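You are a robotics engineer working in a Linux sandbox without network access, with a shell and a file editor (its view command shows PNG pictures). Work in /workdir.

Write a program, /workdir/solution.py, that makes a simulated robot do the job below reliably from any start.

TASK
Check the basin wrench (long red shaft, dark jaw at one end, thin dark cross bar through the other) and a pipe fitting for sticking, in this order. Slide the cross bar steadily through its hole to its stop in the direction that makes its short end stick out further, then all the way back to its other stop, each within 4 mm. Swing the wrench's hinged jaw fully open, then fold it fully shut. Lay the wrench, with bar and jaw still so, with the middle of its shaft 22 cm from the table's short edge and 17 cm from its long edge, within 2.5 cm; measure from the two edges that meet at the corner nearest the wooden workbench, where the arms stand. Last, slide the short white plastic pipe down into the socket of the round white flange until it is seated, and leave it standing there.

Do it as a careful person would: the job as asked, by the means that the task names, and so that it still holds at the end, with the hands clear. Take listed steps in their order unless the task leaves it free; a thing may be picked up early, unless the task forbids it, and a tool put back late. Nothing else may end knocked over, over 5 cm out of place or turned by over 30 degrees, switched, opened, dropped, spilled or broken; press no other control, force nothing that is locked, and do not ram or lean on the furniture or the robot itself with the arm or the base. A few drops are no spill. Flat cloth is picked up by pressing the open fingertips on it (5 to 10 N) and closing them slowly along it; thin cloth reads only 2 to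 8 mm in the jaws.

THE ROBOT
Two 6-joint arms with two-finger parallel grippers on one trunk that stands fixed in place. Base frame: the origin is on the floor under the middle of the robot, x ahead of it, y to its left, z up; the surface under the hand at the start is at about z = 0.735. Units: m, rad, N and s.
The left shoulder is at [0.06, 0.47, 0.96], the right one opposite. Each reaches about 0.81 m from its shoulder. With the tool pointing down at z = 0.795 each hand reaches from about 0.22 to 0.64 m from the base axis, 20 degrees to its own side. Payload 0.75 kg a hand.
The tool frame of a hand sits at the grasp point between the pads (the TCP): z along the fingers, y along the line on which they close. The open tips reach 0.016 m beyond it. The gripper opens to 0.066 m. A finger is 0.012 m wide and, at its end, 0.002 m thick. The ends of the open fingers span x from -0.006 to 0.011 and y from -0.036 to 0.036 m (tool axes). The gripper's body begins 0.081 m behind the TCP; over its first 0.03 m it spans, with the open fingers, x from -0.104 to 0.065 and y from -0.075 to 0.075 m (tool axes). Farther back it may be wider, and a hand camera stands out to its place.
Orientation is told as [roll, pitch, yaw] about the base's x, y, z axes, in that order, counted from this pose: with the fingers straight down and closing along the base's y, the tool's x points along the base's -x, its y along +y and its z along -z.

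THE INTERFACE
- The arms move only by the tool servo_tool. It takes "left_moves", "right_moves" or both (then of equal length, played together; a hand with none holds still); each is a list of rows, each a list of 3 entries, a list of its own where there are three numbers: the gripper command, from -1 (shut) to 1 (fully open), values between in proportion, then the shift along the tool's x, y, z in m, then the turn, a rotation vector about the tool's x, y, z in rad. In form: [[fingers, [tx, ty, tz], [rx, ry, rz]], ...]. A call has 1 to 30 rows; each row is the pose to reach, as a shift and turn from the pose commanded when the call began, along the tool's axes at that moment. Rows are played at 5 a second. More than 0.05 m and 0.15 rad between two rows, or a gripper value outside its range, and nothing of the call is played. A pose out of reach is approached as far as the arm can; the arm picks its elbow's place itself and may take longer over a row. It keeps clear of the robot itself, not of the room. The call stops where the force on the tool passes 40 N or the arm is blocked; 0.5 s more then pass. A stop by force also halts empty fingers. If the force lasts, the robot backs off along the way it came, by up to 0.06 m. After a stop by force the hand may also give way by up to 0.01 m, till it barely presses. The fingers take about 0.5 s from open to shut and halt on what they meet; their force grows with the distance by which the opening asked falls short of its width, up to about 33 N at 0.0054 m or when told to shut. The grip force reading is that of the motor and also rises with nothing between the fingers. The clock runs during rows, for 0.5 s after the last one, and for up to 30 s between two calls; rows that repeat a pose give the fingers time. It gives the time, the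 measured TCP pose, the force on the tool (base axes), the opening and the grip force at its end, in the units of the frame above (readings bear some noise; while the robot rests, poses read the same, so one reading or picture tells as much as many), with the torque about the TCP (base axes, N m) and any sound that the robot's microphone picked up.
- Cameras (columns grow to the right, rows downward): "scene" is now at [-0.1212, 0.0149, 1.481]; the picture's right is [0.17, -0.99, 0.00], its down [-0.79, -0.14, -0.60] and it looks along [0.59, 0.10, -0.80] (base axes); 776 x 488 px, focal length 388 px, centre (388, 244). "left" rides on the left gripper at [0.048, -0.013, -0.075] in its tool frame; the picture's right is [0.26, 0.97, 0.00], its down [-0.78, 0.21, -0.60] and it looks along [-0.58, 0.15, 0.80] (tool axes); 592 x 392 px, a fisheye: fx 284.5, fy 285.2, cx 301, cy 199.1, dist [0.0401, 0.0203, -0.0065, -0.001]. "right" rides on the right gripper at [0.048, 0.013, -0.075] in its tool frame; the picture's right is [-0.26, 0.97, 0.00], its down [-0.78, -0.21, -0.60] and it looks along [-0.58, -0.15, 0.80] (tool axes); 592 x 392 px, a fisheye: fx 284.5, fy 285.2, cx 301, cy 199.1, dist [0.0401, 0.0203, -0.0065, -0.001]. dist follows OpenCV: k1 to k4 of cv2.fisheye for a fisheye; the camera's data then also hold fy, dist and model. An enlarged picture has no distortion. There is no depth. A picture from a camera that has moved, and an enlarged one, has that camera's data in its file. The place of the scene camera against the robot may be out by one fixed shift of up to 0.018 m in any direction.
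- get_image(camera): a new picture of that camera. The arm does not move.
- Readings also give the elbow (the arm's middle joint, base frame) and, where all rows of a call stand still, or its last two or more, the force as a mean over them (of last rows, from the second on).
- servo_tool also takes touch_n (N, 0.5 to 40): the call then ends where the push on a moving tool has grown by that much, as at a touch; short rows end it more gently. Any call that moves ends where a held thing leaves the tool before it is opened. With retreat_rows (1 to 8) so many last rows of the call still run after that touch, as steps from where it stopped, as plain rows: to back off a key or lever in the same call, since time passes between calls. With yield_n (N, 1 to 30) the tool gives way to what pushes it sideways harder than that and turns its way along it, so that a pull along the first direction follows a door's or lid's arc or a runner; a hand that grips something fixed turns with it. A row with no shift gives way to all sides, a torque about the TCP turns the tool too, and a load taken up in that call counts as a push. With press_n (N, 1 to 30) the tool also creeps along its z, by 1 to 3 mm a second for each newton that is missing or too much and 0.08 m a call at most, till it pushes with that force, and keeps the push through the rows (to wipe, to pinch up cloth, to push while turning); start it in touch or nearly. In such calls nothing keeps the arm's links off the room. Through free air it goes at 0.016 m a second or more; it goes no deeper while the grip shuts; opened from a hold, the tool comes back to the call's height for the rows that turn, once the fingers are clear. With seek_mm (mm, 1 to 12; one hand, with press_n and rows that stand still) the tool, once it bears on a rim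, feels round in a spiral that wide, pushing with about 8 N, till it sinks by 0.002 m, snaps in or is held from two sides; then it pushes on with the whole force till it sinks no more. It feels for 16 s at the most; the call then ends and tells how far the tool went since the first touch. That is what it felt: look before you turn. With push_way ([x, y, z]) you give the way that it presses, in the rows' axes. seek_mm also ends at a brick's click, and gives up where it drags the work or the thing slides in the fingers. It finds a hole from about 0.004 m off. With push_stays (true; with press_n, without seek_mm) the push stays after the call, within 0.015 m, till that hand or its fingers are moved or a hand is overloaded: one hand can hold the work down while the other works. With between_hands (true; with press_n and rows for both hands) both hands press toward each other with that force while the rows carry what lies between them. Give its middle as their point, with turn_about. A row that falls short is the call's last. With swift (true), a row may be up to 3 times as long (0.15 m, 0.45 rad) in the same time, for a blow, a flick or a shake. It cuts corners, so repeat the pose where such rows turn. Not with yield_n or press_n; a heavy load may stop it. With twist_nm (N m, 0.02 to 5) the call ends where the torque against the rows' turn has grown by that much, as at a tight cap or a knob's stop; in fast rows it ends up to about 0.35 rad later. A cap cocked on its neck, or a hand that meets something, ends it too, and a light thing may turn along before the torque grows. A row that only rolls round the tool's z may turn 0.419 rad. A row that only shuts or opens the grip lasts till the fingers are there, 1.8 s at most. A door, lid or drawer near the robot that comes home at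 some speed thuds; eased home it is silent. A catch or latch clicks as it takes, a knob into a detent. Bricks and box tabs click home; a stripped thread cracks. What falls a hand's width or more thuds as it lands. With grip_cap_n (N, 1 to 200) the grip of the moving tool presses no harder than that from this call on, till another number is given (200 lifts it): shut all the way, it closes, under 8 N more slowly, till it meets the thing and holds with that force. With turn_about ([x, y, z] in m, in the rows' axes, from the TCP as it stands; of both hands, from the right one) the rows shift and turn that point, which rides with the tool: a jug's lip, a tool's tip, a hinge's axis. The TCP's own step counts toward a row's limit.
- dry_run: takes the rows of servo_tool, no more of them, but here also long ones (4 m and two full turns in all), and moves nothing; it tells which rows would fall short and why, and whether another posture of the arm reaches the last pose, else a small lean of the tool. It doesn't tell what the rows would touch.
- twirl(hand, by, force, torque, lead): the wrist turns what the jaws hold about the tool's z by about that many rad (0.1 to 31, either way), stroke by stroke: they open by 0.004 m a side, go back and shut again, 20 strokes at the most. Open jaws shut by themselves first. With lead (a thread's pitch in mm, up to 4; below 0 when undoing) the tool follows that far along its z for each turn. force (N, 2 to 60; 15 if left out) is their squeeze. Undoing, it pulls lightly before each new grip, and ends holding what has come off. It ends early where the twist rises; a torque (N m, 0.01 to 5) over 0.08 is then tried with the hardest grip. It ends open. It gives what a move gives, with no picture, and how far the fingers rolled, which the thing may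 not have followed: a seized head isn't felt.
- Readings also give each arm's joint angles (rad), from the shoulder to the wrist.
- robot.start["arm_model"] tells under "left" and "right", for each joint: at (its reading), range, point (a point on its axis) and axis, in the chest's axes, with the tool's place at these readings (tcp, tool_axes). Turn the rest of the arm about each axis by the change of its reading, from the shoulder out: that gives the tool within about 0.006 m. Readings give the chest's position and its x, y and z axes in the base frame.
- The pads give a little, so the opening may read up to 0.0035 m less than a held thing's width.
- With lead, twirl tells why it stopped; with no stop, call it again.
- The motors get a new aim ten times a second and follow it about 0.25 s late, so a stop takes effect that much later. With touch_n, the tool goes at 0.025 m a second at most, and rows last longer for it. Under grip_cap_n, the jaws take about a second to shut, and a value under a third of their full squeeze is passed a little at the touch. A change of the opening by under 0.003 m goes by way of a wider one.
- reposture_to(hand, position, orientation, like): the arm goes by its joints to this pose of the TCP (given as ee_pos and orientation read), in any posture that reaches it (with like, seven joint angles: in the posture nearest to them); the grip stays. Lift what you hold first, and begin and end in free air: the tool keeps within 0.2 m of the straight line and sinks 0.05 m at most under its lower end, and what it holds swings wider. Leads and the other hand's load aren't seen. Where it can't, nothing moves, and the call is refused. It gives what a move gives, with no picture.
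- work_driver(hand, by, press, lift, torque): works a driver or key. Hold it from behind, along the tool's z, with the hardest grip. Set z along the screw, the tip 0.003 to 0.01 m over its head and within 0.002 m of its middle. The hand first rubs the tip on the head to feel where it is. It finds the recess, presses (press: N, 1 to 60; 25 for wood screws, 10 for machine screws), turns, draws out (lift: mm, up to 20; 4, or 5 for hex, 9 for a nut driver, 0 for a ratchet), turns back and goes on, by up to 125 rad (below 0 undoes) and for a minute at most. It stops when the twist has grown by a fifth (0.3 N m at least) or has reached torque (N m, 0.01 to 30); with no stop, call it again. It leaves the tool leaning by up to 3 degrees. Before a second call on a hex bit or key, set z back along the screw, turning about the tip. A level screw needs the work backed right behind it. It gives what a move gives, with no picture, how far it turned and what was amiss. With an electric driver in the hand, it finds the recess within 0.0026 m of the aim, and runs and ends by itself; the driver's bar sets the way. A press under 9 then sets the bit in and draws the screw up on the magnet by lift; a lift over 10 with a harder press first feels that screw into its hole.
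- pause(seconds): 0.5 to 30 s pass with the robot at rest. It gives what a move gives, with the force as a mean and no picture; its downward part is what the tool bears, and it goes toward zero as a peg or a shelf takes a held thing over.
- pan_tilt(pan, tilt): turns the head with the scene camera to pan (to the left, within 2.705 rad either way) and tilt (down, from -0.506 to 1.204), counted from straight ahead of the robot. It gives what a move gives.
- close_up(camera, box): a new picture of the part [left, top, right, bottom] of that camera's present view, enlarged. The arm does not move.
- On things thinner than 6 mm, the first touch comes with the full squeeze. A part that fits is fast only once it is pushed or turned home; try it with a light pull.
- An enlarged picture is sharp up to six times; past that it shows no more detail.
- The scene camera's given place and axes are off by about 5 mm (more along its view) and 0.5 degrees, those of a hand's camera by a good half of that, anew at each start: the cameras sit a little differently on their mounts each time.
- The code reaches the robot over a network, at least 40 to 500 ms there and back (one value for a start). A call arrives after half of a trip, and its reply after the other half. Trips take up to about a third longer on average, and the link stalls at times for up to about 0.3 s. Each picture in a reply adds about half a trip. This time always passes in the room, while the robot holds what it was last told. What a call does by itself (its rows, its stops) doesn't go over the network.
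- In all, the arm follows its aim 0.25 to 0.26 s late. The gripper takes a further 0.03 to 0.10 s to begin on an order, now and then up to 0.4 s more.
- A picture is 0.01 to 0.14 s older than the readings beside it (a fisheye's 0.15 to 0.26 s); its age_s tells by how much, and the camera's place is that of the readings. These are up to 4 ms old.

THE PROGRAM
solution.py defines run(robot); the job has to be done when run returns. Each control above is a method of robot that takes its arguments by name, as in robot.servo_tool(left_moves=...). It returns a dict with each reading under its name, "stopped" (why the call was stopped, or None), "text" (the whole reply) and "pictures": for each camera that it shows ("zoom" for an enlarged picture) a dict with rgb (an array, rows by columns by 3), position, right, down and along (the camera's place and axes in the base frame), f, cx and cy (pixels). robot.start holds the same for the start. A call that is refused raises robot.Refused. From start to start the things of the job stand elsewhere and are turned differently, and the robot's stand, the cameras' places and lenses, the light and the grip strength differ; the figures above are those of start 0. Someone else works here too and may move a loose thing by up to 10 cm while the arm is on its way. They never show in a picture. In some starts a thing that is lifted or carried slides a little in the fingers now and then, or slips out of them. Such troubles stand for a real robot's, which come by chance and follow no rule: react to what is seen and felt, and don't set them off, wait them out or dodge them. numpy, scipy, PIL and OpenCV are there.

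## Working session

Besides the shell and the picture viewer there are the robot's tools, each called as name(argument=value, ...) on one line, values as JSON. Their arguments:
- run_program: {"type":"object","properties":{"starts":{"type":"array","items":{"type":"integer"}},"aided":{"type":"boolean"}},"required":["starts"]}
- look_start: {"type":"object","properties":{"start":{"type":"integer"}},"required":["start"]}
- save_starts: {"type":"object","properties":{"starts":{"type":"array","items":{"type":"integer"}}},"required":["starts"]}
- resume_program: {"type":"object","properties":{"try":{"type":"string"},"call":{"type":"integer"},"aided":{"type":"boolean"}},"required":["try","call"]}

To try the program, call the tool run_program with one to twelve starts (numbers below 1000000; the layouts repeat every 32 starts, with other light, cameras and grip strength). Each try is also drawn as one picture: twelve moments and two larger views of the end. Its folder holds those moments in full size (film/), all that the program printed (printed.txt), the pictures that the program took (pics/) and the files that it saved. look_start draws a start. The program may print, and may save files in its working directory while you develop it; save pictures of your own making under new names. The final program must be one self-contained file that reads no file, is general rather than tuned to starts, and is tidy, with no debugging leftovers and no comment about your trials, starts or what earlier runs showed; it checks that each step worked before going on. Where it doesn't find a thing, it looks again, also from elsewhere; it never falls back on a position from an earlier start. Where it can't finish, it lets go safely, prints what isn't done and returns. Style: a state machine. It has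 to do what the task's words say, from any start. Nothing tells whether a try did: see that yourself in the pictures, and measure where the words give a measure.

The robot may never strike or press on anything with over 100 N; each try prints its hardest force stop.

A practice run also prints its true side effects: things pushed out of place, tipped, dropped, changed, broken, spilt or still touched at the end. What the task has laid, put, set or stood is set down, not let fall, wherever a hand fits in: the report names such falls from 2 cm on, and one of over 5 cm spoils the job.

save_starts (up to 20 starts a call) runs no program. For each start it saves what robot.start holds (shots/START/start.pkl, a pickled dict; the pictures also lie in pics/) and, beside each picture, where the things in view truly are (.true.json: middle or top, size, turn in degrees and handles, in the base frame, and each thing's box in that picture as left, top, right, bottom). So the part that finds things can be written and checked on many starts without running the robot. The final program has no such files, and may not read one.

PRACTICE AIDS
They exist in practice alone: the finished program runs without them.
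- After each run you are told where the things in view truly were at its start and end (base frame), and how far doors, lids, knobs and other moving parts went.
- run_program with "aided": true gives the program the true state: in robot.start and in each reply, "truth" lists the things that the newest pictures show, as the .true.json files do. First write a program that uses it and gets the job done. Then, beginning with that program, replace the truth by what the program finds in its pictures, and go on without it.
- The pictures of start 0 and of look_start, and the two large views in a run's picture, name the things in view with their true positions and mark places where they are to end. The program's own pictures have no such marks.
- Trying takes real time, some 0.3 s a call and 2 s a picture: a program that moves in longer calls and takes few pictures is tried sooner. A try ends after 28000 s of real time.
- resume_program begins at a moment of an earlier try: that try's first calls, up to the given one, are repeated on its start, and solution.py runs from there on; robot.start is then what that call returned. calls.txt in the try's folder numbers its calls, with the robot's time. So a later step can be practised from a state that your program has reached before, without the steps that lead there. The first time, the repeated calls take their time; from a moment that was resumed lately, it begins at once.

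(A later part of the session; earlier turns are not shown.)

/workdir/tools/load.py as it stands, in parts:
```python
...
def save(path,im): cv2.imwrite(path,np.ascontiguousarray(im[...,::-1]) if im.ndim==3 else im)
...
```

```bash
cd /workdir; cat src/d_things.py src/e_bench.py
```

```text
# ---------------------------------------------------------------- the things

class Chart:
    """A view as seen from above, to try a thing at all places of a square at once."""

    def __init__(self, view, thing, middle, radius):
        self.view, self.thing, self.middle = view, thing, np.array(middle[:2])
        self.n, self.pad = int(radius / thing.cell), int(thing.size / thing.cell) + 4
        self.layers, self.answers = {}, {}

    def layer(self, level):
        if level not in self.layers:
            rgb, shown = self.view.from_above(self.middle, self.n + self.pad, self.thing.cell, TABLE + 0.008 * level + 0.001)
            features = edge_features(rgb)
            slopes = [cv2.Sobel(features, cv2.CV_32F, dx, 1 - dx) / 8 for dx in (1, 0)]
            self.layers[level] = shown, *slopes, self.thing.paint(cv2.blur(rgb, (3, 3)), self.view.white)
        return self.layers[level]

    def answer(self, level, kind, way):
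        """Where there is an edge of this kind that faces this way; with no kind, where the colour suits."""
        if (level, kind, way) not in self.answers:
            shown, gx, gy, value = self.layer(level)
            if kind is not None:
                gx, gy = gx[..., kind], gy[..., kind]
                slope = gx ** 2 + gy ** 2 + 1e-6
                facing = -(gx * np.cos(way * np.pi / 12) + gy * np.sin(way * np.pi / 12)) / np.sqrt(slope)
                value = (facing if kind == PALE else np.maximum(facing, 0)) ** 10 * slope / (1 + slope)
            self.answers[level, kind, way] = np.dstack([value * shown, shown]).astype(np.float32)
        return self.answers[level, kind, way]

    def tally(self, points, kinds=None, angles=0.0):
        """The mean answer at these points, for each shift of them; it fades where too few of them are in view."""
        size = 2 * self.n + 1
        cells = np.clip(np.round((points[:, :2] - self.middle) / self.thing.cell).astype(int) + self.pad, 0, 2 * self.pad)
        levels = np.round((points[:, 2] - TABLE) / 0.008).astype(int)
        ways = np.round(angles * 12 / np.pi).astype(int) % 24
        total = np.zeros((size, size, 2), np.float32)
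        for r, c, *key in np.broadcast(cells[:, 1], cells[:, 0], levels, kinds, ways):
            total += self.answer(*key)[r:r + size, c:c + size]
        return total[..., 0] / np.maximum(total[..., 1], max(0.55 * total[self.n, self.n, 1], 0.2 * len(points)))


class Thing:
    """A thing that lies flat; x holds its x, y, z and yaw, and whatever else of it can move."""

    cell = 0.002
    reaches = (0.006, 0.003, 0.002, 0.001)
    period = 2 * np.pi
    weight = 0.0

    def __init__(self):
        self.x = np.array(self.rest, float)
        self.placed = False
        self.misses = []

    def poses(self, x):
        return [flat_frame(*x[:4])] * len(self.bodies)

    @property
    def pose(self):
        return flat_frame(*self.x[:4])

    def paint(self, rgb, white):
        """How well colours suit the thing, from 0 to 1."""
        L = np.log(rgb + 6.0) - np.log(white + 6.0)
        return np.clip((L.mean(-1) + 1.5) / 0.5, 0, 1) * np.clip((0.55 - np.ptp(L, axis=-1)) / 0.2, 0, 1)

    def likeness(self, chart, poses):
        """How much each place of a chart looks like the thing, from 0 to 1."""
        view = chart.view
        samples = outline(view, self.bodies, poses)
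        samples = samples[::1 + len(samples) // 130]
        points = placed(samples, poses)
        along = view.hit(view.project(placed(samples, poses, 0.001)), points[:, 2]) - points
        edges = chart.tally(points, samples[:, 7].astype(int), np.arctan2(along[:, 0], -along[:, 1]))
        return edges * chart.tally(apply(poses[0], self.core)) ** 2

    def search(self, view, middle, radius, swing=np.pi, count=4, allowed=None):
        """Rough places within a square where a picture looks like the thing, the best first, each with its likeness."""
        chart = Chart(view, self, middle, radius)
        step = 1.6 * self.cell / self.size
        n = int(min(swing, self.period / 2) / step + 0.5)
        yaws = self.x[3] + np.arange(-n, n + 1) * step
        s = np.arange(-chart.n, chart.n + 1) * self.cell
        places = np.dstack(np.meshgrid(middle[0] + s, middle[1] + s))
        best, turns = np.zeros((2, len(s), len(s)))
        for yaw in yaws:
            score = self.likeness(chart, self.poses(np.r_[middle[:2], self.x[2], yaw, self.x[4:]]))
            turns[score > best] = yaw
            best = np.maximum(best, score)
        if allowed is not None:
            best *= allowed(places, turns)
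        found = []
        for _ in range(count):
            r, c = np.unravel_index(best.argmax(), best.shape)
            found.append((best[r, c], np.r_[places[r, c], self.x[2], turns[r, c], self.x[4:]]))
            cv2.circle(best, (int(c), int(r)), 2 if radius < 0.05 else 6, 0, -1)
        return found

    def fit(self, views, guess, reaches=None):
        return Fit(views, self.bodies, self.poses, guess, self.spread, reaches or self.reaches)

    def merit(self, view, fit):
        return fit.support()

    def clearness(self, view, fit):
        """The weight of a sighting at a new place."""
        return float(self.merit(view, fit) > self.least_support)

    def sightings(self, views, *square, **options):
        """Fits to the views from the places that a search of the first one gives, the best first, each with its score."""
        found = [(likeness, self.fit(views, x)) for likeness, x in self.search(views[0], *square, **options) if likeness > 0.02]
        return sorted(((likeness * self.merit(views[0], fit), fit) for likeness, fit in found), key=first_of, reverse=True)

    def adopt(self, views, fit):
        self.x = fit.x

    def spot(self, views):
        """Its fit to the views near its last place, or None."""
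        keep('track', views, name=self.name, x=self.x, radius=0.025)  # dev
        found = self.sightings(views, self.x, 0.025, 0.25) + self.sightings(views, self.x, 0.005, 0.03, count=1)
        fits = [(self.merit(views[0], fit), fit) for score, fit in found if score > 0.45 * self.least_score]
        merit, fit = max(fits, key=first_of, default=(0, None))
        log('   track', self.name, [(round(float(score), 2), round(float(fit.support()), 2), ((fit.x - self.x)[:4] * 1000).round().tolist()) for score, fit in sorted(found, key=lambda f: -f[1].support())[:1]])  # dev
        return fit if merit > self.least_support else None

    def track(self, views):
        """Corrects its place by the views. Tells whether they show it."""
        fit = self.spot(views)
        if fit is not None:
            self.adopt(views, fit)
        return fit is not None

    def in_depth(self, views, radius):
        """Its place, with the height, as views from several sides have it; None if they don't show it."""
        fits = []
        for height in (0, -0.005, 0.005):
            trial = copy.copy(self)
            trial.x = np.r_[self.x[:2], self.x[2] + height, self.x[3:]]
            fits += [Fit(views, self.bodies, self.poses, fit.x, np.r_[self.spread[:2], 0.005, self.spread[3:]], self.reaches)
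                     for _, fit in trial.sightings(views, trial.x, radius, 0.12, count=2)[:1]]
        best = max(fits, key=Fit.support, default=None)
        log('   depth', [(round(float(f.support()), 2), round((f.x[2] - self.x[2]) * 1000, 1)) for f in fits])  # dev
        return best.x if best and best.support() > self.least_support else None

    def lost_in_glare(self, view):
        points = apply(self.pose, self.core)
        return view.glare(view.project(points[view.shows(points)])).sum() > 0.8 * len(points)

    def missed(self):
        self.misses.append(self.x)
        self.placed = not self.refuted(self.x)

    def refuted(self, x):
        """Whether a hand has twice failed to find it there."""
        return sum(norm(x[:2] - miss[:2]) < 0.02 for miss in self.misses) > 1

    def discs(self, x=None, top=True):
        """The room that it takes, as rows of x, y, the height of its top or bottom, and a radius."""
        poses = self.poses(self.x if x is None else x)
        return np.vstack([np.c_[apply(T, d[:, :3])[:, :2], TABLE + d[:, 2] * top, d[:, 3]] for T, d in zip(poses, self.room)])


def spots(a, b, height, radius, n=1):
    return np.c_[np.linspace(a, b, n), np.full(n, height), np.full(n, radius)]


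SLIDE, ANGLE = 4, 5
SHAFT_RADIUS, BALANCE = 0.0088, 0.012
BAR_TRAVEL = 0.030
BAR_LINE = np.array([[-0.1210, -0.0218], [-0.1231, -0.0064], [-0.1238, 0.0166], [-0.1248, 0.0346],
                     [-0.1277, 0.0546], [-0.1341, 0.0766], [-0.1432, 0.1002]])
CAP_LENGTH = 0.0047
JAW_TRAVEL = np.radians(60)
JAW_PIVOT = np.array([0.1408, 0.0039, 0.001])


def wrench_bodies():
    line = np.c_[BAR_LINE, np.full(len(BAR_LINE), -0.001)]
    shaft = [(rod([-0.14, 0, -0.001], [0.126, 0, 0.001], SHAFT_RADIUS), RED, 0.003),
             (prism([(0.125, -0.0082), (0.1396, -0.0082), (0.1396, 0.0082), (0.125, 0.0082)], -0.01, 0.012), DARK, 0.0015)]
    bar = [(rod(a, b, 0.0043, 16), DARK, 0.002) for a, b in zip(line, line[1:])]
    bar.append((rod(line[0], line[0] + CAP_LENGTH * unit(line[0] - line[1]), 0.0063, 24), DARK, 0.001))
    back = [(0.0008, 0.0122), (0.0109, 0.0082), (0.0121, -0.0307), (0.0026, -0.0399), (0.0002, -0.029)]
    hook = [(0.0026, -0.0399), (-0.0131, -0.0352), (-0.0142, -0.0196), (0.0002, -0.018)]
    jaw = [(prism(part, -0.0087, 0.0087), DARK, 0.0015) for part in (back, hook)]
    return [shaft, bar, jaw]


class Wrench(Thing):
    """Origin in the shaft's middle, x toward the jaw, y toward the bar's long end; the bar slides and the jaw turns."""

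    name = 'basin wrench'
    size = 0.19
    cell = 0.003
    weight = 5.0
    rest = (0, 0, TABLE + 0.009, 0, 0.01, 0)
    spread = (0.01, 0.01, 0, 0.04, 0.01, 0.1)
    bodies = wrench_bodies()
    head = [bodies[0], [], bodies[2] + [(ring([0.0005, -0.0009, 0.0122], Z, 0.0039, 24), BRIGHT, 0.0007, Z)]]
    core = np.linspace([-0.13, 0, 0], [0.12, 0, 0], 26)
    room = [spots((-0.133, 0), (0.135, 0), 0.02, 0.01, 24),
            np.vstack([spots(a, b, 0.014, 0.006, 3)[:2] for a, b in zip(BAR_LINE, BAR_LINE[1:])] + [spots(BAR_LINE[-1], 0, 0.014, 0.006)]),
            spots((0.002, 0.002), (-0.001, -0.026), 0.02, 0.014, 3)]
    least_score, least_support = 0.26, 0.4
    seen = None

    def merit(self, view, fit):
        """The shaft alone fits anywhere along itself, so the bar or the jaw must fit too."""
        return min(fit.support(), max(fit.support(1), fit.support(2)) - 0.04)

    def refined(self, views, fit):
        """The best fit with the bar and the jaw tried all along their ways. The shadow under the bar's cap passes for the cap,
        so a fit one cap further out wins if it is nearly as good."""
        for body, j, travel, low in ((1, SLIDE, BAR_TRAVEL, -0.25), (2, ANGLE, JAW_TRAVEL, -0.12)):
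            if fit.support(body) > 0:
                starts = [np.where(np.arange(6) == j, value, fit.x) for value in np.linspace(0, travel, 5)]
                fit = max([fit] + [self.fit(views, x) for x in starts], key=lambda f: f.support() * (low < f.x[j] / travel < 1.12))
        further = self.fit(views, fit.x + CAP_LENGTH * (np.arange(6) == SLIDE), (0.0015, 0.001))
        return further if further.support() > fit.support() - 0.045 or fit.x[SLIDE] < -CAP_LENGTH / 2 else fit

    def head_fit(self, views, x):
        """A fit to the head alone, whose bright rivet pins the hinge. In the whole, an error of length passes for a turn of the jaw."""
        starts = [np.r_[apply(flat_frame(*x[:4]), X * along), x[3:5], x[5] + along * swing]
                  for along in np.arange(-2, 3) * 0.002 for swing in (-30, 30)]
        return max((Fit(views, self.head, self.poses, start, (0.004, 0.004, 0, 0.01, 0, 0.1), FINE_REACHES[1:]) for start in starts),
                   key=lambda fit: fit.support(2))

    def adopt(self, views, fit):
        """A part that is not seen well stays as it was."""
        fit = self.refined(views, fit)
        head = self.head_fit(views, fit.x) if fit.support(2) > 0 else fit
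        cap = apply(self.poses(fit.x)[1], [*BAR_LINE[0], 0])
        self.seen = {SLIDE: fit.support(1) > 0.5 and fit.doubt[SLIDE] < 0.001 and any(view.shows(cap) for view in views),
                     ANGLE: head.support(2) > 0.55 and head.doubt[ANGLE] < 0.02}
        log('   parts', [round(float(fit.support(b)), 2) for b in range(3)], (fit.doubt * 1000).round(1), 'slide', round(fit.x[4] * 1000, 1), 'jaw', round(np.degrees(fit.x[5]), 1), round(np.degrees(head.x[5]), 1), round(float(head.support(2)), 2))  # dev
        self.x = np.where([self.seen.get(j, True) for j in range(6)], np.r_[fit.x[:ANGLE], head.x[ANGLE]], self.x)

    def poses(self, x):
        T = flat_frame(*x[:4])
        return [T, T @ frame(p=-Y * x[4]), T @ frame(turn(Z * x[5]), JAW_PIVOT)]

    def paint(self, rgb, white):
        L = np.log(rgb + 6.0) - np.log(white + 6.0)
        return np.clip((L[..., 0] - L[..., 1] - 0.15) / 0.25, 0, 1)


PIPE_LENGTH, PIPE_RADIUS = 0.110, 0.01065
PIPE_RIMS = (PIPE_RADIUS, PALE), (0.0079, DARK)
PIPE_SKIN = np.vstack([ring(X * x * PIPE_LENGTH, X, PIPE_RADIUS, 12) for x in np.linspace(-0.5, 0.5, 9)])


class Pipe(Thing):
    """Origin in its middle, x along it."""

    name = 'white pipe'
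    size = 0.09
    period = np.pi
    rest = (0, 0, TABLE + PIPE_RADIUS, 0)
    spread = (0.01, 0.01, 0, 0.08)
    bodies = [[(rod(-X * PIPE_LENGTH / 2, X * PIPE_LENGTH / 2, PIPE_RADIUS), PALE, 0.002)]
              + [(ring(way * PIPE_LENGTH / 2, X, radius), kind, 0.0015, way) for way in (X, -X) for radius, kind in PIPE_RIMS]]
    core = np.array([(x, y, 0) for x in np.linspace(-0.04, 0.04, 7) for y in (-0.007, 0, 0.007)])
    room = [spots((-0.046, 0), (0.046, 0), 2 * PIPE_RADIUS, 0.012, 9)]
    least_score, least_support = 0.19, 0.62
    halo = np.array([(x, y, 0) for x in np.linspace(-0.05, 0.05, 6) for y in (-0.03, -0.02, 0.02, 0.03)])
    breadth = np.linspace(-0.8, 0.8, 17)
    beyond = np.array([(x, y, 0) for x in (0.068, 0.075, 0.082) for y in (-0.012, -0.006, 0, 0.006, 0.012)])

    def likeness(self, chart, poses):
        """Its shading runs along it, and stops at its ends."""
        grain, *ends = (chart.tally(apply(poses[0], points), PALE, yaw_of(poses[0]) + np.pi / 2)
                        for points in (self.core, self.beyond, -self.beyond))
        return super().likeness(chart, poses) * chart.tally(apply(poses[0], self.halo)) * grain * (1 - 0.8 * ends[0]) * (1 - 0.8 * ends[1])

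    def fit(self, views, guess):
        """The best fit from places across it, for its shadow may pass for a part of it, and then along it, for its ends are faint."""
        def best(guess, shifts, reaches):
            starts = [np.r_[apply(flat_frame(*guess), shift), guess[3]] for shift in shifts]
            return max((Thing.fit(self, views, x, reaches) for x in starts), key=lambda fit: self.merit(views[0], fit))

        across = best(guess, np.outer([0, -0.011, 0.011], Y), self.reaches)
< truncated lines 283-291 >
...emap(view.features[..., BRIGHT], uv[..., 0], uv[..., 1], cv2.INTER_LINEAR)[view.shows(points).all(1)]

    def merit(self, view, fit):
        """Its shading runs smoothly round it, unless a hand's shadow lies on it; another thing within the outline makes a step."""
        if view.joints is not None or fit.support() == 0:
            return fit.support()
        light = self.shading(view, fit)
        if len(light) < 9:
            return 0.0
        roughness = np.median(np.polyfit(self.breadth, light.T, 3, full=True)[1]) / len(self.breadth)
        return fit.support() / (1 + (roughness / 1.8) ** 2)

    def clearness(self, view, fit):
        """One of its sides may be lost against the table. But it is plain, unlike a braided hose, and bright, unlike a clear bag."""
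        light = self.shading(view, fit) if self.merit(view, fit) > 0.5 else []
        if len(light) < 9:
            return 0.0
        speckle = np.median(np.diff(light, axis=0).std(1))
        dimness = np.log(view.white + 6).mean() / BRIGHT_SLOPE - np.median(light.max(1))
        return len(light) / 38 / (1 + (2 * speckle) ** 2) * np.clip(1 - 0.2 * dimness, 0.6, 1)


PLATE_RADIUS, PLATE_TOP = 0.045, 0.006
BOSS_RADIUS, BOSS_TOP, BORE_RADIUS = 0.0164, 0.032, 0.0116


class Flange(Thing):
    """Origin under its middle."""

    name = 'flange'
    size = 0.05
    period = 0.0
    rest = (0, 0, TABLE, 0)
    spread = (0.01, 0.01, 0, 0)
    bodies = [[(ring(Z * PLATE_TOP, Z, PLATE_RADIUS, 48), PALE, 0.003, Z)],
              [(rod(Z * PLATE_TOP, Z * BOSS_TOP, BOSS_RADIUS), PALE, 0.002),
               (ring(Z * BOSS_TOP, Z, BOSS_RADIUS), PALE, 0.002, Z),
               (ring(Z * BOSS_TOP, Z, BORE_RADIUS), PALE, 0.001, Z)]]
    core = ring(Z * PLATE_TOP, Z, 0.036, 16)
    room = [spots((0, 0), 0, PLATE_TOP, PLATE_RADIUS), spots((0, 0), 0, BOSS_TOP, BOSS_RADIUS)]
    least_score, least_support = 0.3, 0.55


STANDING = Flange.bodies + [[(rod(Z * BOSS_TOP, Z * (PLATE_TOP + PIPE_LENGTH), PIPE_RADIUS), PALE, 0.004)]
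                            + [(ring(Z * (PLATE_TOP + PIPE_LENGTH), Z, radius), kind, 0.001, Z) for radius, kind in PIPE_RIMS]]
STANDING_SPREAD = (0.01, 0.01, 0.005, 0.015, 0.015)


def standing_poses(x):
    """The flange at x[:2], and the pipe in it, x[2] above its seat and leaning by x[3:]."""
    T = flat_frame(x[0], x[1], TABLE, 0)
    return [T, T, T @ frame(turn([x[3], x[4], 0]), Z * x[2])]


TABLE_HALF = np.array([0.61, 0.30])
TABLE_CORNERS = np.array([[1, 1], [-1, 1], [-1, -1], [1, -1]])


class Table(Thing):
    """Origin in the middle of its top, x along its long edges."""

    name = 'table'
    size = 0.7
    cell = 0.014
    period = np.pi
    reaches = (0.04, 0.02, 0.01, 0.005)
    rest = (0, 0, TABLE, 0)
    spread = (0.03, 0.03, 0, 0.05)
    bodies = [[(np.vstack([ring([*(c * (TABLE_HALF - 0.055)), z], Z, r) for c in TABLE_CORNERS
                           for z, r in ((0, 0.045), (-0.003, 0.052), (-0.01, 0.055))]), BRIGHT, 0.008)]]
    core = np.array([(x, y, 0) for x in np.linspace(-0.56, 0.56, 9) for y in np.linspace(-0.26, 0.26, 5)])

    def paint(self, rgb, white):
        """Anything but the brownish floor may be the table or lie on it."""
        L = np.log(rgb + 6.0) - np.log(white + 6.0)
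        return 1 - np.clip((L[..., 0] - L[..., 2] - 0.15) / 0.1, 0, 1) * (L.mean(-1) > -1.2)

    def inside(self, points):
        """How far points lie within its edges."""
        local = (np.asarray(points)[..., :2] - self.x[:2]) @ self.pose[:2, :2]
        return (TABLE_HALF - np.abs(local)).min(-1)


# ---------------------------------------------------------------- the table as the scene camera sees it

GOAL_FROM_EDGES = np.array([0.22, 0.17])
MAP_MIDDLE, MAP_CELLS, MAP_CELL = np.array([0.45, 0.0]), 330, 0.002
LOW_CLUTTER = 0.025
STRAY = 0.11
NO_DISCS = np.zeros((0, 4))


def signed_distance(mask):
    mask = mask.astype(np.uint8)
    return (cv2.distanceTransform(1 - mask, cv2.DIST_L2, 5) - cv2.distanceTransform(mask, cv2.DIST_L2, 5)) * MAP_CELL


def large(mask, area):
    """Those patches of a map that are larger than this."""
    _, patches, stats, _ = cv2.connectedComponentsWithStats(mask)
    return (stats[:, cv2.CC_STAT_AREA] * MAP_CELL ** 2 > area)[patches] & (patches > 0)


class Bench:
    """The table, the job's things on it, and a map of all else that lies there."""

    def __init__(self, robot):
        self.robot = robot
        self.table, self.wrench, self.pipe, self.flange = Table(), Wrench(), Pipe(), Flange()
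        self.things = [self.wrench, self.flange, self.pipe]
        self.whole = self.middles = self.goal = None
        self.low = self.tall = self.eaves = np.inf
        self.lift = 0.0
        self.told = []

    def look(self, middle=None, half=0.0):
        size = self.robot.start['pictures']['scene']['rgb'].shape[1::-1]
        box = [0, 0, *size]
        if middle is not None:
            uv = self.whole.project(np.c_[middle[:2] + TABLE_CORNERS * half, np.full(4, TABLE)])
            box = np.r_[np.clip(uv.min(0), 0, np.subtract(size, 60)), np.clip(uv.max(0), 60, size)].round().astype(int).tolist()
        view = View(self.robot.close_up(camera='scene', box=box)['pictures']['zoom'])
        view.pose = shifted(view.told, Z * self.lift)
        view.blind = view.hit(view.pixels(), STAND_TOP)[..., 0] < STAND_FRONT + 0.005
        return view

    def lifted(self, views, lift):
        """Corrects the camera's height, in these views and in all later ones."""
        self.lift = lift
        for view in views:
            view.pose = shifted(view.told, Z * lift)
        return views

    def tiles(self):
        return [self.look(middle, (0.25, 0.3)) for middle in self.middles]

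    def find_table(self, pan):
        def before_robot(places, yaws):
            return places[..., 0] - TABLE_HALF[0] * abs(np.cos(yaws)) - TABLE_HALF[1] * abs(np.sin(yaws)) > -0.1

        self.robot.pan_tilt(pan=pan, tilt=0.85)
        self.lift = 0.0
        self.middles = [turn(Z * pan) @ [0.43, y, 0] for y in (0, -0.3, 0.3)]
        self.whole = self.look()
        found = self.table.sightings([self.whole], np.array([0.6, 0]), 0.8, allowed=before_robot)
        if not found or found[0][1].support() < 0.4:
            raise Trouble('the table is not found')
        self.table.x = found[0][1].x

    def find_goal(self, tiles):
        """Corrects the camera's height by the wrench's length, then measures off the goal from the corner nearest the robot.
        A jaw that seems a little open is more likely a wrong length."""
        wrench, table = self.wrench, self.table
        view = self.look(wrench.x, wrench.size + 0.01)
        pixel, trials = view.project(wrench.x[:3]), []
        for lift in np.arange(-10, 11) * 0.004:
            for _, fit in wrench.sightings(self.lifted([view], lift), view.hit(pixel, wrench.x[2]), 0.015, 0.03, count=2)[:1]:
                fit = wrench.refined([view], fit)
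                trials.append((fit.support() - 0.6 * min(abs(fit.x[ANGLE]), 0.25), lift, fit.x))
        score, lift, x = max(trials, key=first_of, default=(0, None, None))
        if score < wrench.least_support - 0.15:
            raise Trouble('the wrench is unclear')
        spread = np.r_[0.01, 0.01, 0.005, wrench.spread[3:5], 0.005]
        fit = Fit(self.lifted([view], lift), wrench.bodies, wrench.poses, x, spread, (0.002, 0.001))
        wrench.x = np.r_[fit.x[:2], x[2], fit.x[3:]]
        table.x = table.fit(self.lifted([self.whole] + tiles, lift + x[2] - fit.x[2]), table.x).x
        corner = min(TABLE_CORNERS, key=lambda c: norm(apply(table.pose, [*c * TABLE_HALF, 0])[:2]))
        self.goal = apply(table.pose, [*corner * (TABLE_HALF - GOAL_FROM_EDGES), 0])
        log('table', table.x.round(4), round(float(fit.support()), 2), 'lift', round(self.lift, 4), 'goal', self.goal.round(4))  # dev

    def on_table(self, places, yaws):
        return self.table.inside(places) > 0

    def on_flange(self, x):
        """Whether the wrench would rest on the flange's plate at this place."""
        return norm(self.wrench.discs(x)[:, :2] - self.flange.x[:2]).min() < PLATE_RADIUS

    def confirm(self, thing):
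        """Tells whether a close picture shows the thing at its last known place."""
        return thing.placed and thing.track([self.look(thing.x, thing.size + 0.01)])

    def find(self, thing, views, middles, radius, margin=0.0):
        """Searches pictures for a thing, and takes the best place. The scene camera is not believed against a hand's.
        Away from its last place, the thing must score more by the margin."""
        found = [(score * thing.clearness(view, fit), fit, view) for view, middle in zip(views, middles)
                 for score, fit in thing.sightings([view], middle, radius, allowed=self.on_table)]
        log('   find', thing.name, [(round(float(s), 2), round(float(f.support()), 2), f.x[:2].round(3).tolist()) for s, f, _ in sorted(found, key=first_of, reverse=True)[:5]])  # dev
        for score, fit, view in sorted(found, key=first_of, reverse=True):
            believed = view.joints is not None or not thing.refuted(fit.x)
            away = not thing.placed or norm((fit.x - thing.x)[:2]) > 0.02
            if believed and score > thing.least_score + margin * away:
                thing.adopt([view], fit)
                thing.placed = True
                return True
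        return False

    def new_place(self, thing, hand_view):
        """Where a thing seems to have been moved to, as seen past the arm at work; else None. Each such place is told only once.
        In the hand's own view, shadows pass for the pipe too easily."""
        view = self.look(thing.x, thing.size + STRAY)
        keep('watch', [hand_view, view], name=thing.name, x=thing.x)  # dev
        if any(fit and norm((fit.x - thing.x)[:2]) < 0.015 for fit in map(thing.spot, ([view], [hand_view]))):
            return None
        trial, views = copy.copy(thing), [view] if thing is self.pipe else [view, hand_view]
        if self.find(trial, views, [thing.x] * 2, STRAY) and min(norm(trial.x[:2] - x[:2]) for x in [thing.x] + self.told) > 0.02:
            self.told.append(trial.x)
            return trial.x
        return None

    def map_clutter(self, views):
        """Maps the distance to whatever else lies on the table, and to the big dark things, which are tall and overhang their shadows.
        A clear wrapping shows only as a slight dimming round its contents. What reaches up to the wrench may go on behind it.
        The eaves are kept from map to map, for a thing that comes to lie under them hides their shadow."""
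        size = 2 * MAP_CELLS + 1
        busy, dim, dark, black = np.zeros((4, size, size), np.uint8)
        for view in views:
            rgb, shown = view.from_above(MAP_MIDDLE, MAP_CELLS, MAP_CELL, TABLE)
            L = (np.log(rgb + 6.0) - np.log(view.white + 6.0)).astype(np.float32)
            light = L.mean(2)
            sharp = np.abs(light - cv2.GaussianBlur(light, (0, 0), 1.5)) > 0.09
            busy |= shown & (sharp | (np.ptp(L, axis=2) > 0.6) | (light < -1.7))
            dim |= shown & (np.abs(light - cv2.dilate(cv2.blur(light, (5, 5)), np.ones((41, 41))) + 0.32) < 0.17)
            dark |= shown & (L.max(2) < -0.8)
            black |= shown & (light < -1.6)
        own, shade = self.covered(views[0], self.things), self.covered(views[0], self.things, 0.7)
        s = np.arange(-MAP_CELLS, MAP_CELLS + 1) * MAP_CELL
        places = np.dstack([*np.meshgrid(s + MAP_MIDDLE[0], s + MAP_MIDDLE[1]), np.full(own.shape, TABLE)])
        busy &= (self.table.inside(places) > 0.022) & (views[0].hit(views[0].project(places), STAND_TOP)[..., 0] > STAND_FRONT + 0.028)
        low = large(cv2.morphologyEx(busy * (1 - shade), cv2.MORPH_CLOSE, np.ones((5, 5))), 0.0001)
        low |= (signed_distance(low) < 0.014) & (busy > own)
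        low |= (signed_distance(low) < 0.026) & (cv2.morphologyEx(dim, cv2.MORPH_OPEN, np.ones((4, 4))) > shade)
        dark |= signed_distance(cv2.medianBlur(black * low, 11)) < 0.012
        dark = large(cv2.medianBlur(dark * (1 - own) * (signed_distance(low) < 0.035), 11), 0.008)
        tall = signed_distance(signed_distance(dark) < 0.03) < -0.028
        low |= (signed_distance(low) < 0.016) & (self.covered(views[0], [self.wrench]) > 0)
        self.low, self.tall = signed_distance(low) + 0.003, signed_distance(tall)
        self.eaves = np.minimum(self.eaves, self.tall)

    def covered(self, view, things, shadow=0.0):
        """A map of what things hide from a view, with shadows that are so long for their height."""
        mask = np.zeros((2 * MAP_CELLS + 1,) * 2, np.uint8)
        for x, y, top, radius in np.vstack([thing.discs() for thing in things]):
            for point in view.hit(view.project([[x, y, TABLE], [x, y, top]]), TABLE):
                cv2.circle(mask, self.cells(point).tolist(), int((radius + 0.009 + shadow * (top - TABLE)) / MAP_CELL), 1, -1)
        return mask

    def cells(self, points):
        return np.clip(np.round((points[..., :2] - MAP_MIDDLE) / MAP_CELL).astype(int) + MAP_CELLS, 0, 2 * MAP_CELLS)

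    def clutter_gap(self, discs):
        """How far discs (x, y, the height of their bottom, radius) keep from the clutter."""
        c, r = self.cells(discs).T
        height = discs[:, 2] - TABLE
        layers = (self.low[r, c], LOW_CLUTTER), (np.where(height < LOW_CLUTTER, self.tall[r, c], self.eaves[r, c]), TALL_CLUTTER)
        return min(np.maximum(distance - discs[:, 3], height - top).min() for distance, top in layers)

    def overhang(self, discs):
        """Grows as discs get under the eaves of a tall thing, from where they cannot be lifted high."""
        c, r = self.cells(discs).T
        return 2 * nearness((self.eaves[r, c] - discs[:, 3]).min())

    def headroom(self, points):
        """How far points must keep over the table to pass the tall things; it falls off steeply beside them."""
        c, r = self.cells(points).T
        return TALL_CLUTTER + 0.008 - 2 * np.maximum(self.eaves[r, c] - 0.012, 0)

    def crowding(self, discs, *but, leeway=0.0):
        """Grows as discs near the clutter or the job's things."""
        others = np.vstack([NO_DISCS] + [thing.discs() for thing in self.things if thing not in but])
        return 0.5 * nearness(self.clutter_gap(discs) - leeway) + nearness(disc_gap(discs, others))

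    def exposure(self, discs):
        """Grows as a thing nears the table's rim or goes out of sight behind the robot's stand."""
        rim = (self.table.inside(discs) - discs[:, 3]).min()
        return nearness((rim - 0.01) / 4) + 0.3 * nearness((discs[:, 0].min() - STAND_FRONT - 0.02) / 4)


def disc_gap(discs, others):
    apart = norm(discs[:, None, :2] - others[:, :2]) - discs[:, None, 3] - others[:, 3]
    return np.maximum(apart, discs[:, None, 2] - others[:, 2]).min(initial=1.0)


def nearness(distance):
    return max(0.0, 1 - distance / 0.006) ** 2
```

```bash
cd /workdir; cat > scratch/sheet.py <<'E'
import sys
from PIL import Image, ImageDraw
d=sys.argv[1]; out=sys.argv[2]; names=sys.argv[3:]
W,H=520,380
cols=3
rows=(len(names)+cols-1)//cols
S=Image.new('RGB',(W*cols,H*rows))
for i,n in enumerate(names):
    im=Image.open(f'{d}/pics/{int(n):03d}_zoom.png').convert('RGB'); im.thumbnail((W,H))
    ImageDraw.Draw(im).text((4,4),n,fill=(0,255,0))
    S.paste(im,((i%cols)*W,(i//cols)*H))
S.save(out)
E
python3 scratch/sheet.py runs/094_start556 scratch/s556a.png 233 240 247 256 265 269 275 277 280; ls runs/094_start556/film
```

```text
00_0s.png
01_38s.png
02_68s.png
03_104s.png
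04_139s.png
05_172s.png
06_216s.png
07_271s.png
08_334s.png
09_443s.png
10_573s.png
11_700s.png
```

View /workdir/scratch/s556a.png

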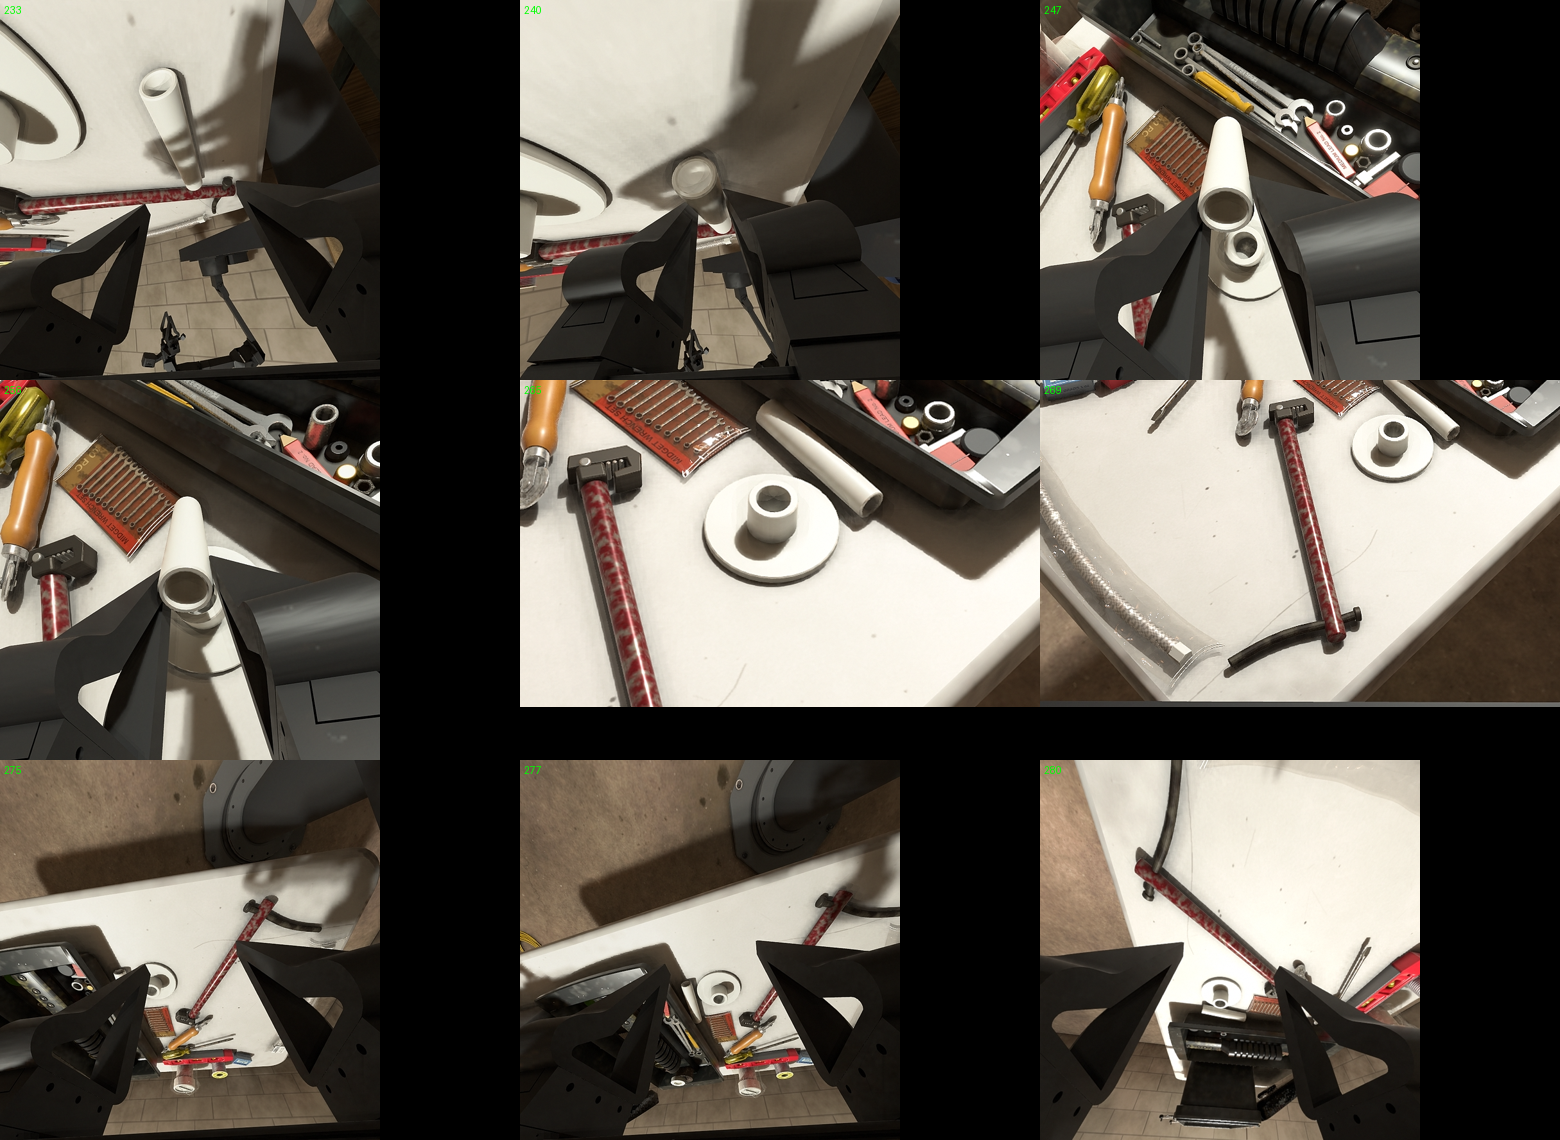

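```bash
cd /workdir; ls runs/094_start555/pics | grep png | tail -12 | tr '\n' ' '; ls runs/094_start557/pics | grep png | tail -12 | tr '\n' ' '; cat src/f_plan.py
```

```text
212_zoom.png 213_zoom.png 214_zoom.png 215_zoom.png 217_zoom.png 226_zoom.png 227_zoom.png 228_zoom.png 234_zoom.png 244_zoom.png 252_zoom.png 253_zoom.png 193_zoom.png 194_zoom.png 195_zoom.png 202_zoom.png 206_zoom.png 213_zoom.png 214_zoom.png 215_zoom.png 220_zoom.png 231_zoom.png 239_zoom.png 240_zoom.png # ---------------------------------------------------------------- choosing grips and places

HOVER, LOW_LIFT, HIGH_LIFT, BOSS_LIFT = 0.055, 0.018, 0.046, 0.064
TIP_FLOOR = TABLE + 0.0025
ENTRY_TILT = 0.25
HAND_DISCS = np.array([(x, y, -0.081) for x in np.linspace(-0.094, 0.055, 5) for y in np.linspace(-0.065, 0.065, 5)])

Grip = collections.namedtuple('Grip', 'point closing opening width floor leans rolls')
Plan = collections.namedtuple('Plan', 'cost arm thing part grip hold')
NO_PLAN = Plan(np.inf, *[None] * 5)

BAR_GRIPS = [Grip((-0.1206, -0.0225, -0.001), 0.1, 0.030, 0.0089, TIP_FLOOR + 0.001, (0, -0.15, 0.15), (0, -0.12, 0.12))]
JAW_GRIPS = [Grip((-0.001, -0.028, 0), 0, 0.044, 0.026, TIP_FLOOR + 0.001, (0, -0.2, 0.2, -0.4, 0.4), (0, -0.15, 0.15))]
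SHAFT_GRIPS = [Grip((BALANCE + x, 0, 0), np.pi / 2, 0.030, 0.016, TIP_FLOOR - 0.0005, (0, -0.25, 0.25, -0.45, 0.45), (0,))
               for x in (0, -0.008, 0.008)]
BOSS_GRIPS = [Grip((0, 0, 0.022), closing, 0.05, 0.031, TABLE + 0.011, (0, -0.3, 0.3, -0.55, 0.55), (0,))
              for closing in np.arange(0, 3.1, np.pi / 6)]
PIPE_GRIP = Grip((0, 0, 0), np.pi / 2, 0.042, 0.0195, TIP_FLOOR - 0.0005, (0, -0.25, 0.25, -0.5, 0.5), (0, -0.15, 0.15))
CRAMPED_PIPE_GRIPS = [PIPE_GRIP._replace(point=(x, y, 0), opening=0.032, leans=(0, -0.3, 0.3), rolls=(-0.3, 0.3))
                      for y in (0, -0.006, 0.006) for x in (0, -0.03, 0.03)]
SEATING_GRIPS = [PIPE_GRIP._replace(point=(x, 0, 0), leans=(-0.4, -0.55, -0.7)) for x in (-0.018, 0.018)]
CARRYING_GRIPS = {Wrench: SHAFT_GRIPS, Flange: BOSS_GRIPS, Pipe: [PIPE_GRIP] + CRAMPED_PIPE_GRIPS}


def pinch(point, closing, lean, roll, grip):
    """The tool's pose with the point between the fingers and their lowest corner at the grip's floor."""
    R = turn(Z * (closing - np.pi / 2)) @ turn(X * roll) @ turn(Y * lean) @ DOWN
    lowest = min(R[2] @ [x, y * grip.opening / 2, 0] for x in (-0.005, 0.005) for y in (-1, 1))
    depth = (point[2] + lowest - grip.floor) / -R[2, 2]
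    return frame(R, point - R @ [0.004, 0, TIP - depth])


def pinches(part, grip):
    """The ways to take a grip of a part that lies at this pose, each with a cost for its slant."""
    point = apply(part, grip.point)
    for flip, lean, roll in itertools.product((0, np.pi), grip.leans, grip.rolls):
        yield 0.6 * abs(lean) + 2.5 * abs(roll), pinch(point, yaw_of(part) + grip.closing + flip, lean, roll, grip)


def hand_discs(T, opening):
    """The room that the open fingers and the hand's body take."""
    fingers = [(0.003, side * (opening / 2 + out), z, radius) for side in (-1, 1)
               for out, z, radius in ((0.001, TIP, 0.005), (0.003, TIP - 0.008, 0.007), (0.006, TIP - 0.02, 0.01), (0.014, -0.04, 0.018))]
    discs = np.vstack([fingers, np.c_[HAND_DISCS, np.full(len(HAND_DISCS), 0.012)]])
    return np.c_[apply(T, discs[:, :3]), discs[:, 3]]


def raised(T, height):
    return shifted(T, Z * height)


def bar_stroke(x, T, slide):
    return between(T, shifted(T, turn(Z * x[3]) @ Y * (x[4] - slide)), 0.0018)


def jaw_stroke(x, T, angle):
    pivot = apply(flat_frame(*x[:4]), JAW_PIVOT)
    return [swung(T, pivot, Z * a) for a in np.linspace(0, angle - x[5], int(abs(angle - x[5]) / 0.05) + 2)[1:]]


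def effort(start, x):
    return 2 * norm((x - start)[:2]) + 0.2 * abs(x[3] - start[3])


def stand_gap(discs):
    return (discs[:, 0] - discs[:, 3]).min() - STAND_FRONT


def route(thing, target, n):
    """A thing's places on its way to a target. The way bows out where it would pass close by the robot's stand."""
    s = np.linspace(0, 1, n + 1)[1:]
    way = thing.x + np.outer(s, target - thing.x)
    if min(thing.x[0], target[0]) - thing.size < STAND_FRONT + 0.03:
        way[:, 0] += np.clip([0.03 - stand_gap(thing.discs(x)) for x in way], 0, 0.15 * np.minimum(s, 1 - s))
    return way


def carried(thing, target, T, step, angle):
    """The tool's poses that take a thing along its route, from a grip at T."""
    n = int(max(norm((target - thing.x)[:2]) / step, abs(target[3] - thing.x[3]) / angle)) + 1
    return [flat_frame(*x[:4]) @ inv(thing.pose) @ T for x in route(thing, target, n)]


def upright(place, azimuth):
    """The pose of the pipe with its +x end down at a place."""
    R = turn(Z * azimuth)
    return frame(np.array([-Z, R @ Y, R @ X]).T, place + Z * PIPE_LENGTH / 2)


def end_down(hold):
    """A hold on the pipe, in that frame of the pipe whose +x end the fingers point to; that end goes into the socket."""
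    return hold if hold[0, 2] > 0 else flat_frame(0, 0, 0, np.pi) @ hold


def heading(T):
    """The level way in which the fingers point."""
    return unit(T[:3, 2] * [1, 1, 0])


def past_socket(T):
    """The tool's pose, from the one T with the pipe seated, at which its camera sees the whole socket in front of the pipe."""
    return shifted(T, heading(T) * 0.022 + Z * 0.045)


def cheapest(options, rough, *finer, most=250):
    """The option with the least sum of costs, and that sum. The finer costs are reckoned only while an option may still win."""
    best, least = None, np.inf
    for cost, option in sorted(((rough(option), option) for option in options), key=first_of)[:most]:
        for more in finer:
            if cost < least - 0.05:
                cost += more(option)
            else:
                break
        else:
            if cost < least:
                best, least = option, cost
    return least, best


class Planner:
    """Weighs arms, grips and places. A cost under 1 is easy; over 2, something is in the way or hard to reach."""

    def __init__(self, bench, arms):
        self.bench, self.arms = bench, arms
        self.tried, self.blocked = [], []

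    def grudge(self, arm, T):
        return sum(other is arm and norm(gap(T, F) * [10, 10, 10, 1, 1, 1]) < 0.2 for other, F in self.tried) * 0.6

    def plan(self, thing, x, body, grips, motion, more=None):
        """The best arm and grip for a motion, which gives the tool's poses that follow the pose of the grip.
        A further cost may be given as a function of the arm and that pose."""
        part = thing.poses(x)[body]

        def reach(option):
            arm, _, _, T = option
            poses = motion(T)
            return arm.cost([raised(T, HOVER), T] + poses + [raised(poses[-1], HOVER)]) + self.grudge(arm, T)

        def room(option):
            _, grip, _, T = option
            return self.bench.crowding(np.vstack([hand_discs(P, grip.opening) for P in [T] + motion(T)]), thing, leeway=0.003)

        def rest(option):
            return more(option[0], option[3]) if more else 0.0

        options = [(arm, grip, slant + 0.03 * k, T) for k, grip in enumerate(grips) for slant, T in pinches(part, grip) for arm in self.arms]
        cost, option = cheapest(options, lambda option: option[2], reach, room, rest)
        if option is None:
            return NO_PLAN
        arm, grip, _, T = option
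        return Plan(cost, arm, thing, body, grip, inv(part) @ T)

    def sliding(self, x, slide):
        wrench = self.bench.wrench
        plan = self.plan(wrench, x, 1, BAR_GRIPS, lambda T: bar_stroke(x, T, slide)[-1:])
        swept = wrench.discs(np.r_[x[:4], slide, x[5]], top=False)[len(wrench.room[0]):-len(wrench.room[2])]
        return plan._replace(cost=plan.cost + 0.5 * self.bench.crowding(swept, wrench) + self.jostling(x, [x[ANGLE]]))

    def swinging(self, x, angle):
        plan = self.plan(self.bench.wrench, x, 2, JAW_GRIPS, lambda T: jaw_stroke(x, T, angle)[::-6][::-1])
        return plan._replace(cost=plan.cost + self.jostling(x, np.linspace(0, angle, 4)))

    def jostling(self, x, angles):
        """Grows as the jaw, at these angles, nears the clutter. The wrench shifts a little while it is worked on."""
        wrench = self.bench.wrench
        discs = np.vstack([wrench.discs(np.r_[x[:ANGLE], angle], top=False)[-len(wrench.room[2]):] for angle in angles])
        return 0.5 * nearness(self.bench.clutter_gap(discs) - 0.01)

    def lifting(self, x):
        def hindrance(arm, T):
            return 2.5 * (self.bench.on_flange(x) or not arm.can_carry([T, raised(T, LOW_LIFT)], Wrench.weight))

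        return self.plan(self.bench.wrench, x, 0, SHAFT_GRIPS[:1], lambda T: [T], hindrance)

    def passages(self, thing, target):
        """The costs and heights for taking a thing past all that lies on its way to a place, the best first. At no height it is drawn.
        The long wrench passes higher over the flange's boss, for an end may dip in the fingers."""
        way = np.vstack([thing.discs(x, top=False) for x in route(thing, target, 11)])
        stand = nearness((stand_gap(way) - 0.004) / 2)
        high = BOSS_LIFT if thing is self.bench.wrench and disc_gap(way, self.bench.flange.discs()[1:]) < 0.004 else HIGH_LIFT
        return sorted((extra + self.bench.crowding(way + [0, 0, lift - 0.008, 0], thing) + self.blocked.count((thing, lift)), lift)
                      for lift, extra in ((LOW_LIFT, 0.2 * stand), (high, 0.6 + stand + self.bench.overhang(thing.discs())), (0, 1.0)))

    def passage(self, thing, target, passages, arm, T):
        """The best of these passages that an arm has the strength for, from a grip at T."""
        way = [T] + carried(thing, target, T, 0.05, 0.3)
        return next((cost, lift) for cost, lift in passages if not lift or arm.can_carry([T] + [raised(P, lift) for P in way], thing.weight))

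    def carrying(self, thing, target):
        """The plan for carrying a thing; its cost leaves out that of the best passage."""
        passages = self.passages(thing, target)
        return self.plan(thing, thing.x, 0, CARRYING_GRIPS[type(thing)], lambda T: carried(thing, target, T, 0.15, 0.8),
                         lambda arm, T: self.passage(thing, target, passages, arm, T)[0] - passages[0][0])

    def seat(self, arm, hold):
        """The cost and the tool's pose for seating the pipe, with the tool at this pose in the pipe's frame."""
        bench, seat = self.bench, self.bench.flange.x[:3] + Z * PLATE_TOP

        def reach(T):
            tilted = raised(swung(T, seat, np.cross(Z, heading(T)) * ENTRY_TILT), BOSS_TOP)
            return arm.cost([past_socket(T), tilted, T, T @ frame(p=-Z * HOVER)])

        poses = [upright(seat, a) @ end_down(hold) for a in np.arange(-np.pi, np.pi, 0.17)]
        return cheapest(poses, lambda T: abs(wrap(np.arctan2(T[1, 2], T[0, 2]) - arm.azimuth(T[:3, 3]))) * 0.2,
                        lambda T: 2 * nearness((apply(T, HAND_BODY)[:, 2].min() - TABLE - 0.008) / 4),
                        reach, lambda T: bench.crowding(hand_discs(T, 0.03), bench.pipe), most=24)

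    def seating_cost(self):
        """A function that gives the plan for seating the pipe from a place."""
        pipe, known = self.bench.pipe, {}

        def seating(x):
            def afterwards(arm, T):
                hold = inv(flat_frame(*x[:4])) @ T
                key = arm.side, *np.round((end_down(hold)[:3, 2:]).ravel(), 3)
                if key not in known:
                    known[key] = self.seat(arm, hold)[0]
                return known[key]

            plan = self.plan(pipe, x, 0, SEATING_GRIPS, lambda T: [T], afterwards)
            return plan._replace(cost=plan.cost + self.bench.overhang(pipe.discs(x)))

        return seating

    def places(self, thing, middle, radius, step, swing, turn_step=0.2):
        s = np.arange(-(radius // step), radius // step + 1) * step
        turns = np.arange(-(swing // turn_step), swing // turn_step + 1) * turn_step
        return [np.r_[middle[:2] + (dx, dy), thing.x[2], thing.x[3] + a, thing.x[4:]]
                for dx, dy, a in itertools.product(s, s, turns) if np.hypot(dx, dy) <= radius]

    def free_place(self, thing, options, avoid, *finer, but=(), margin=0.006, home=None):
        """The cost and the best of these places to carry a thing to: near its home, or else its present place,
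        and clear of all else and of the discs to avoid."""
        bench, home = self.bench, thing.x if home is None else home

        def rough(x):
            discs = thing.discs(x, top=False) + [0, 0, 0, margin]
            return effort(home, x) + bench.exposure(discs) + bench.crowding(discs, thing, *but) + nearness(disc_gap(discs, avoid))

        return cheapest(options, rough, lambda x: self.passages(thing, x)[0][0], *finer, lambda x: self.carrying(thing, x).cost)

    def berth(self, flange_home):
        """How the wrench is to lie at the goal. Being in the way counts against the pipe's and the flange's present places."""
        bench = self.bench
        wrench, pipe, flange = bench.wrench, bench.pipe, bench.flange

        def rough(x):
            discs = wrench.discs(x, top=False)
            in_way = disc_gap(discs, flange.discs())
            shift = max(0.0, PLATE_RADIUS + 0.008 - (norm(discs[:, :2] - flange_home[:2]) - discs[:, 3]).min())
            return (effort(wrench.x, x) + (norm(x[:2] - bench.goal[:2]) / 0.012) ** 2 + 0.1 * bench.exposure(discs)
                    + nearness(bench.clutter_gap(discs) - 0.006) + min(1.0, nearness(disc_gap(discs, pipe.discs()) - 0.006))
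                    + min(nearness(in_way - 0.002), 1 + (shift / 0.032) ** 4))

        def reach(x):
            move, passages = flat_frame(*x[:4]) @ inv(wrench.pose), self.passages(wrench, x)
            ways = [(slant, arm, T) for slant, T in pinches(wrench.pose, SHAFT_GRIPS[0]) for arm in self.arms]
            return cheapest(ways, first_of, lambda way: way[1].cost([way[2], move @ way[2]]),
                            lambda way: self.passage(wrench, x, passages, *way[1:])[0])[0]

        return cheapest(self.places(wrench, bench.goal, 0.0121, 0.004, 1.3, 0.1), rough, reach)
```

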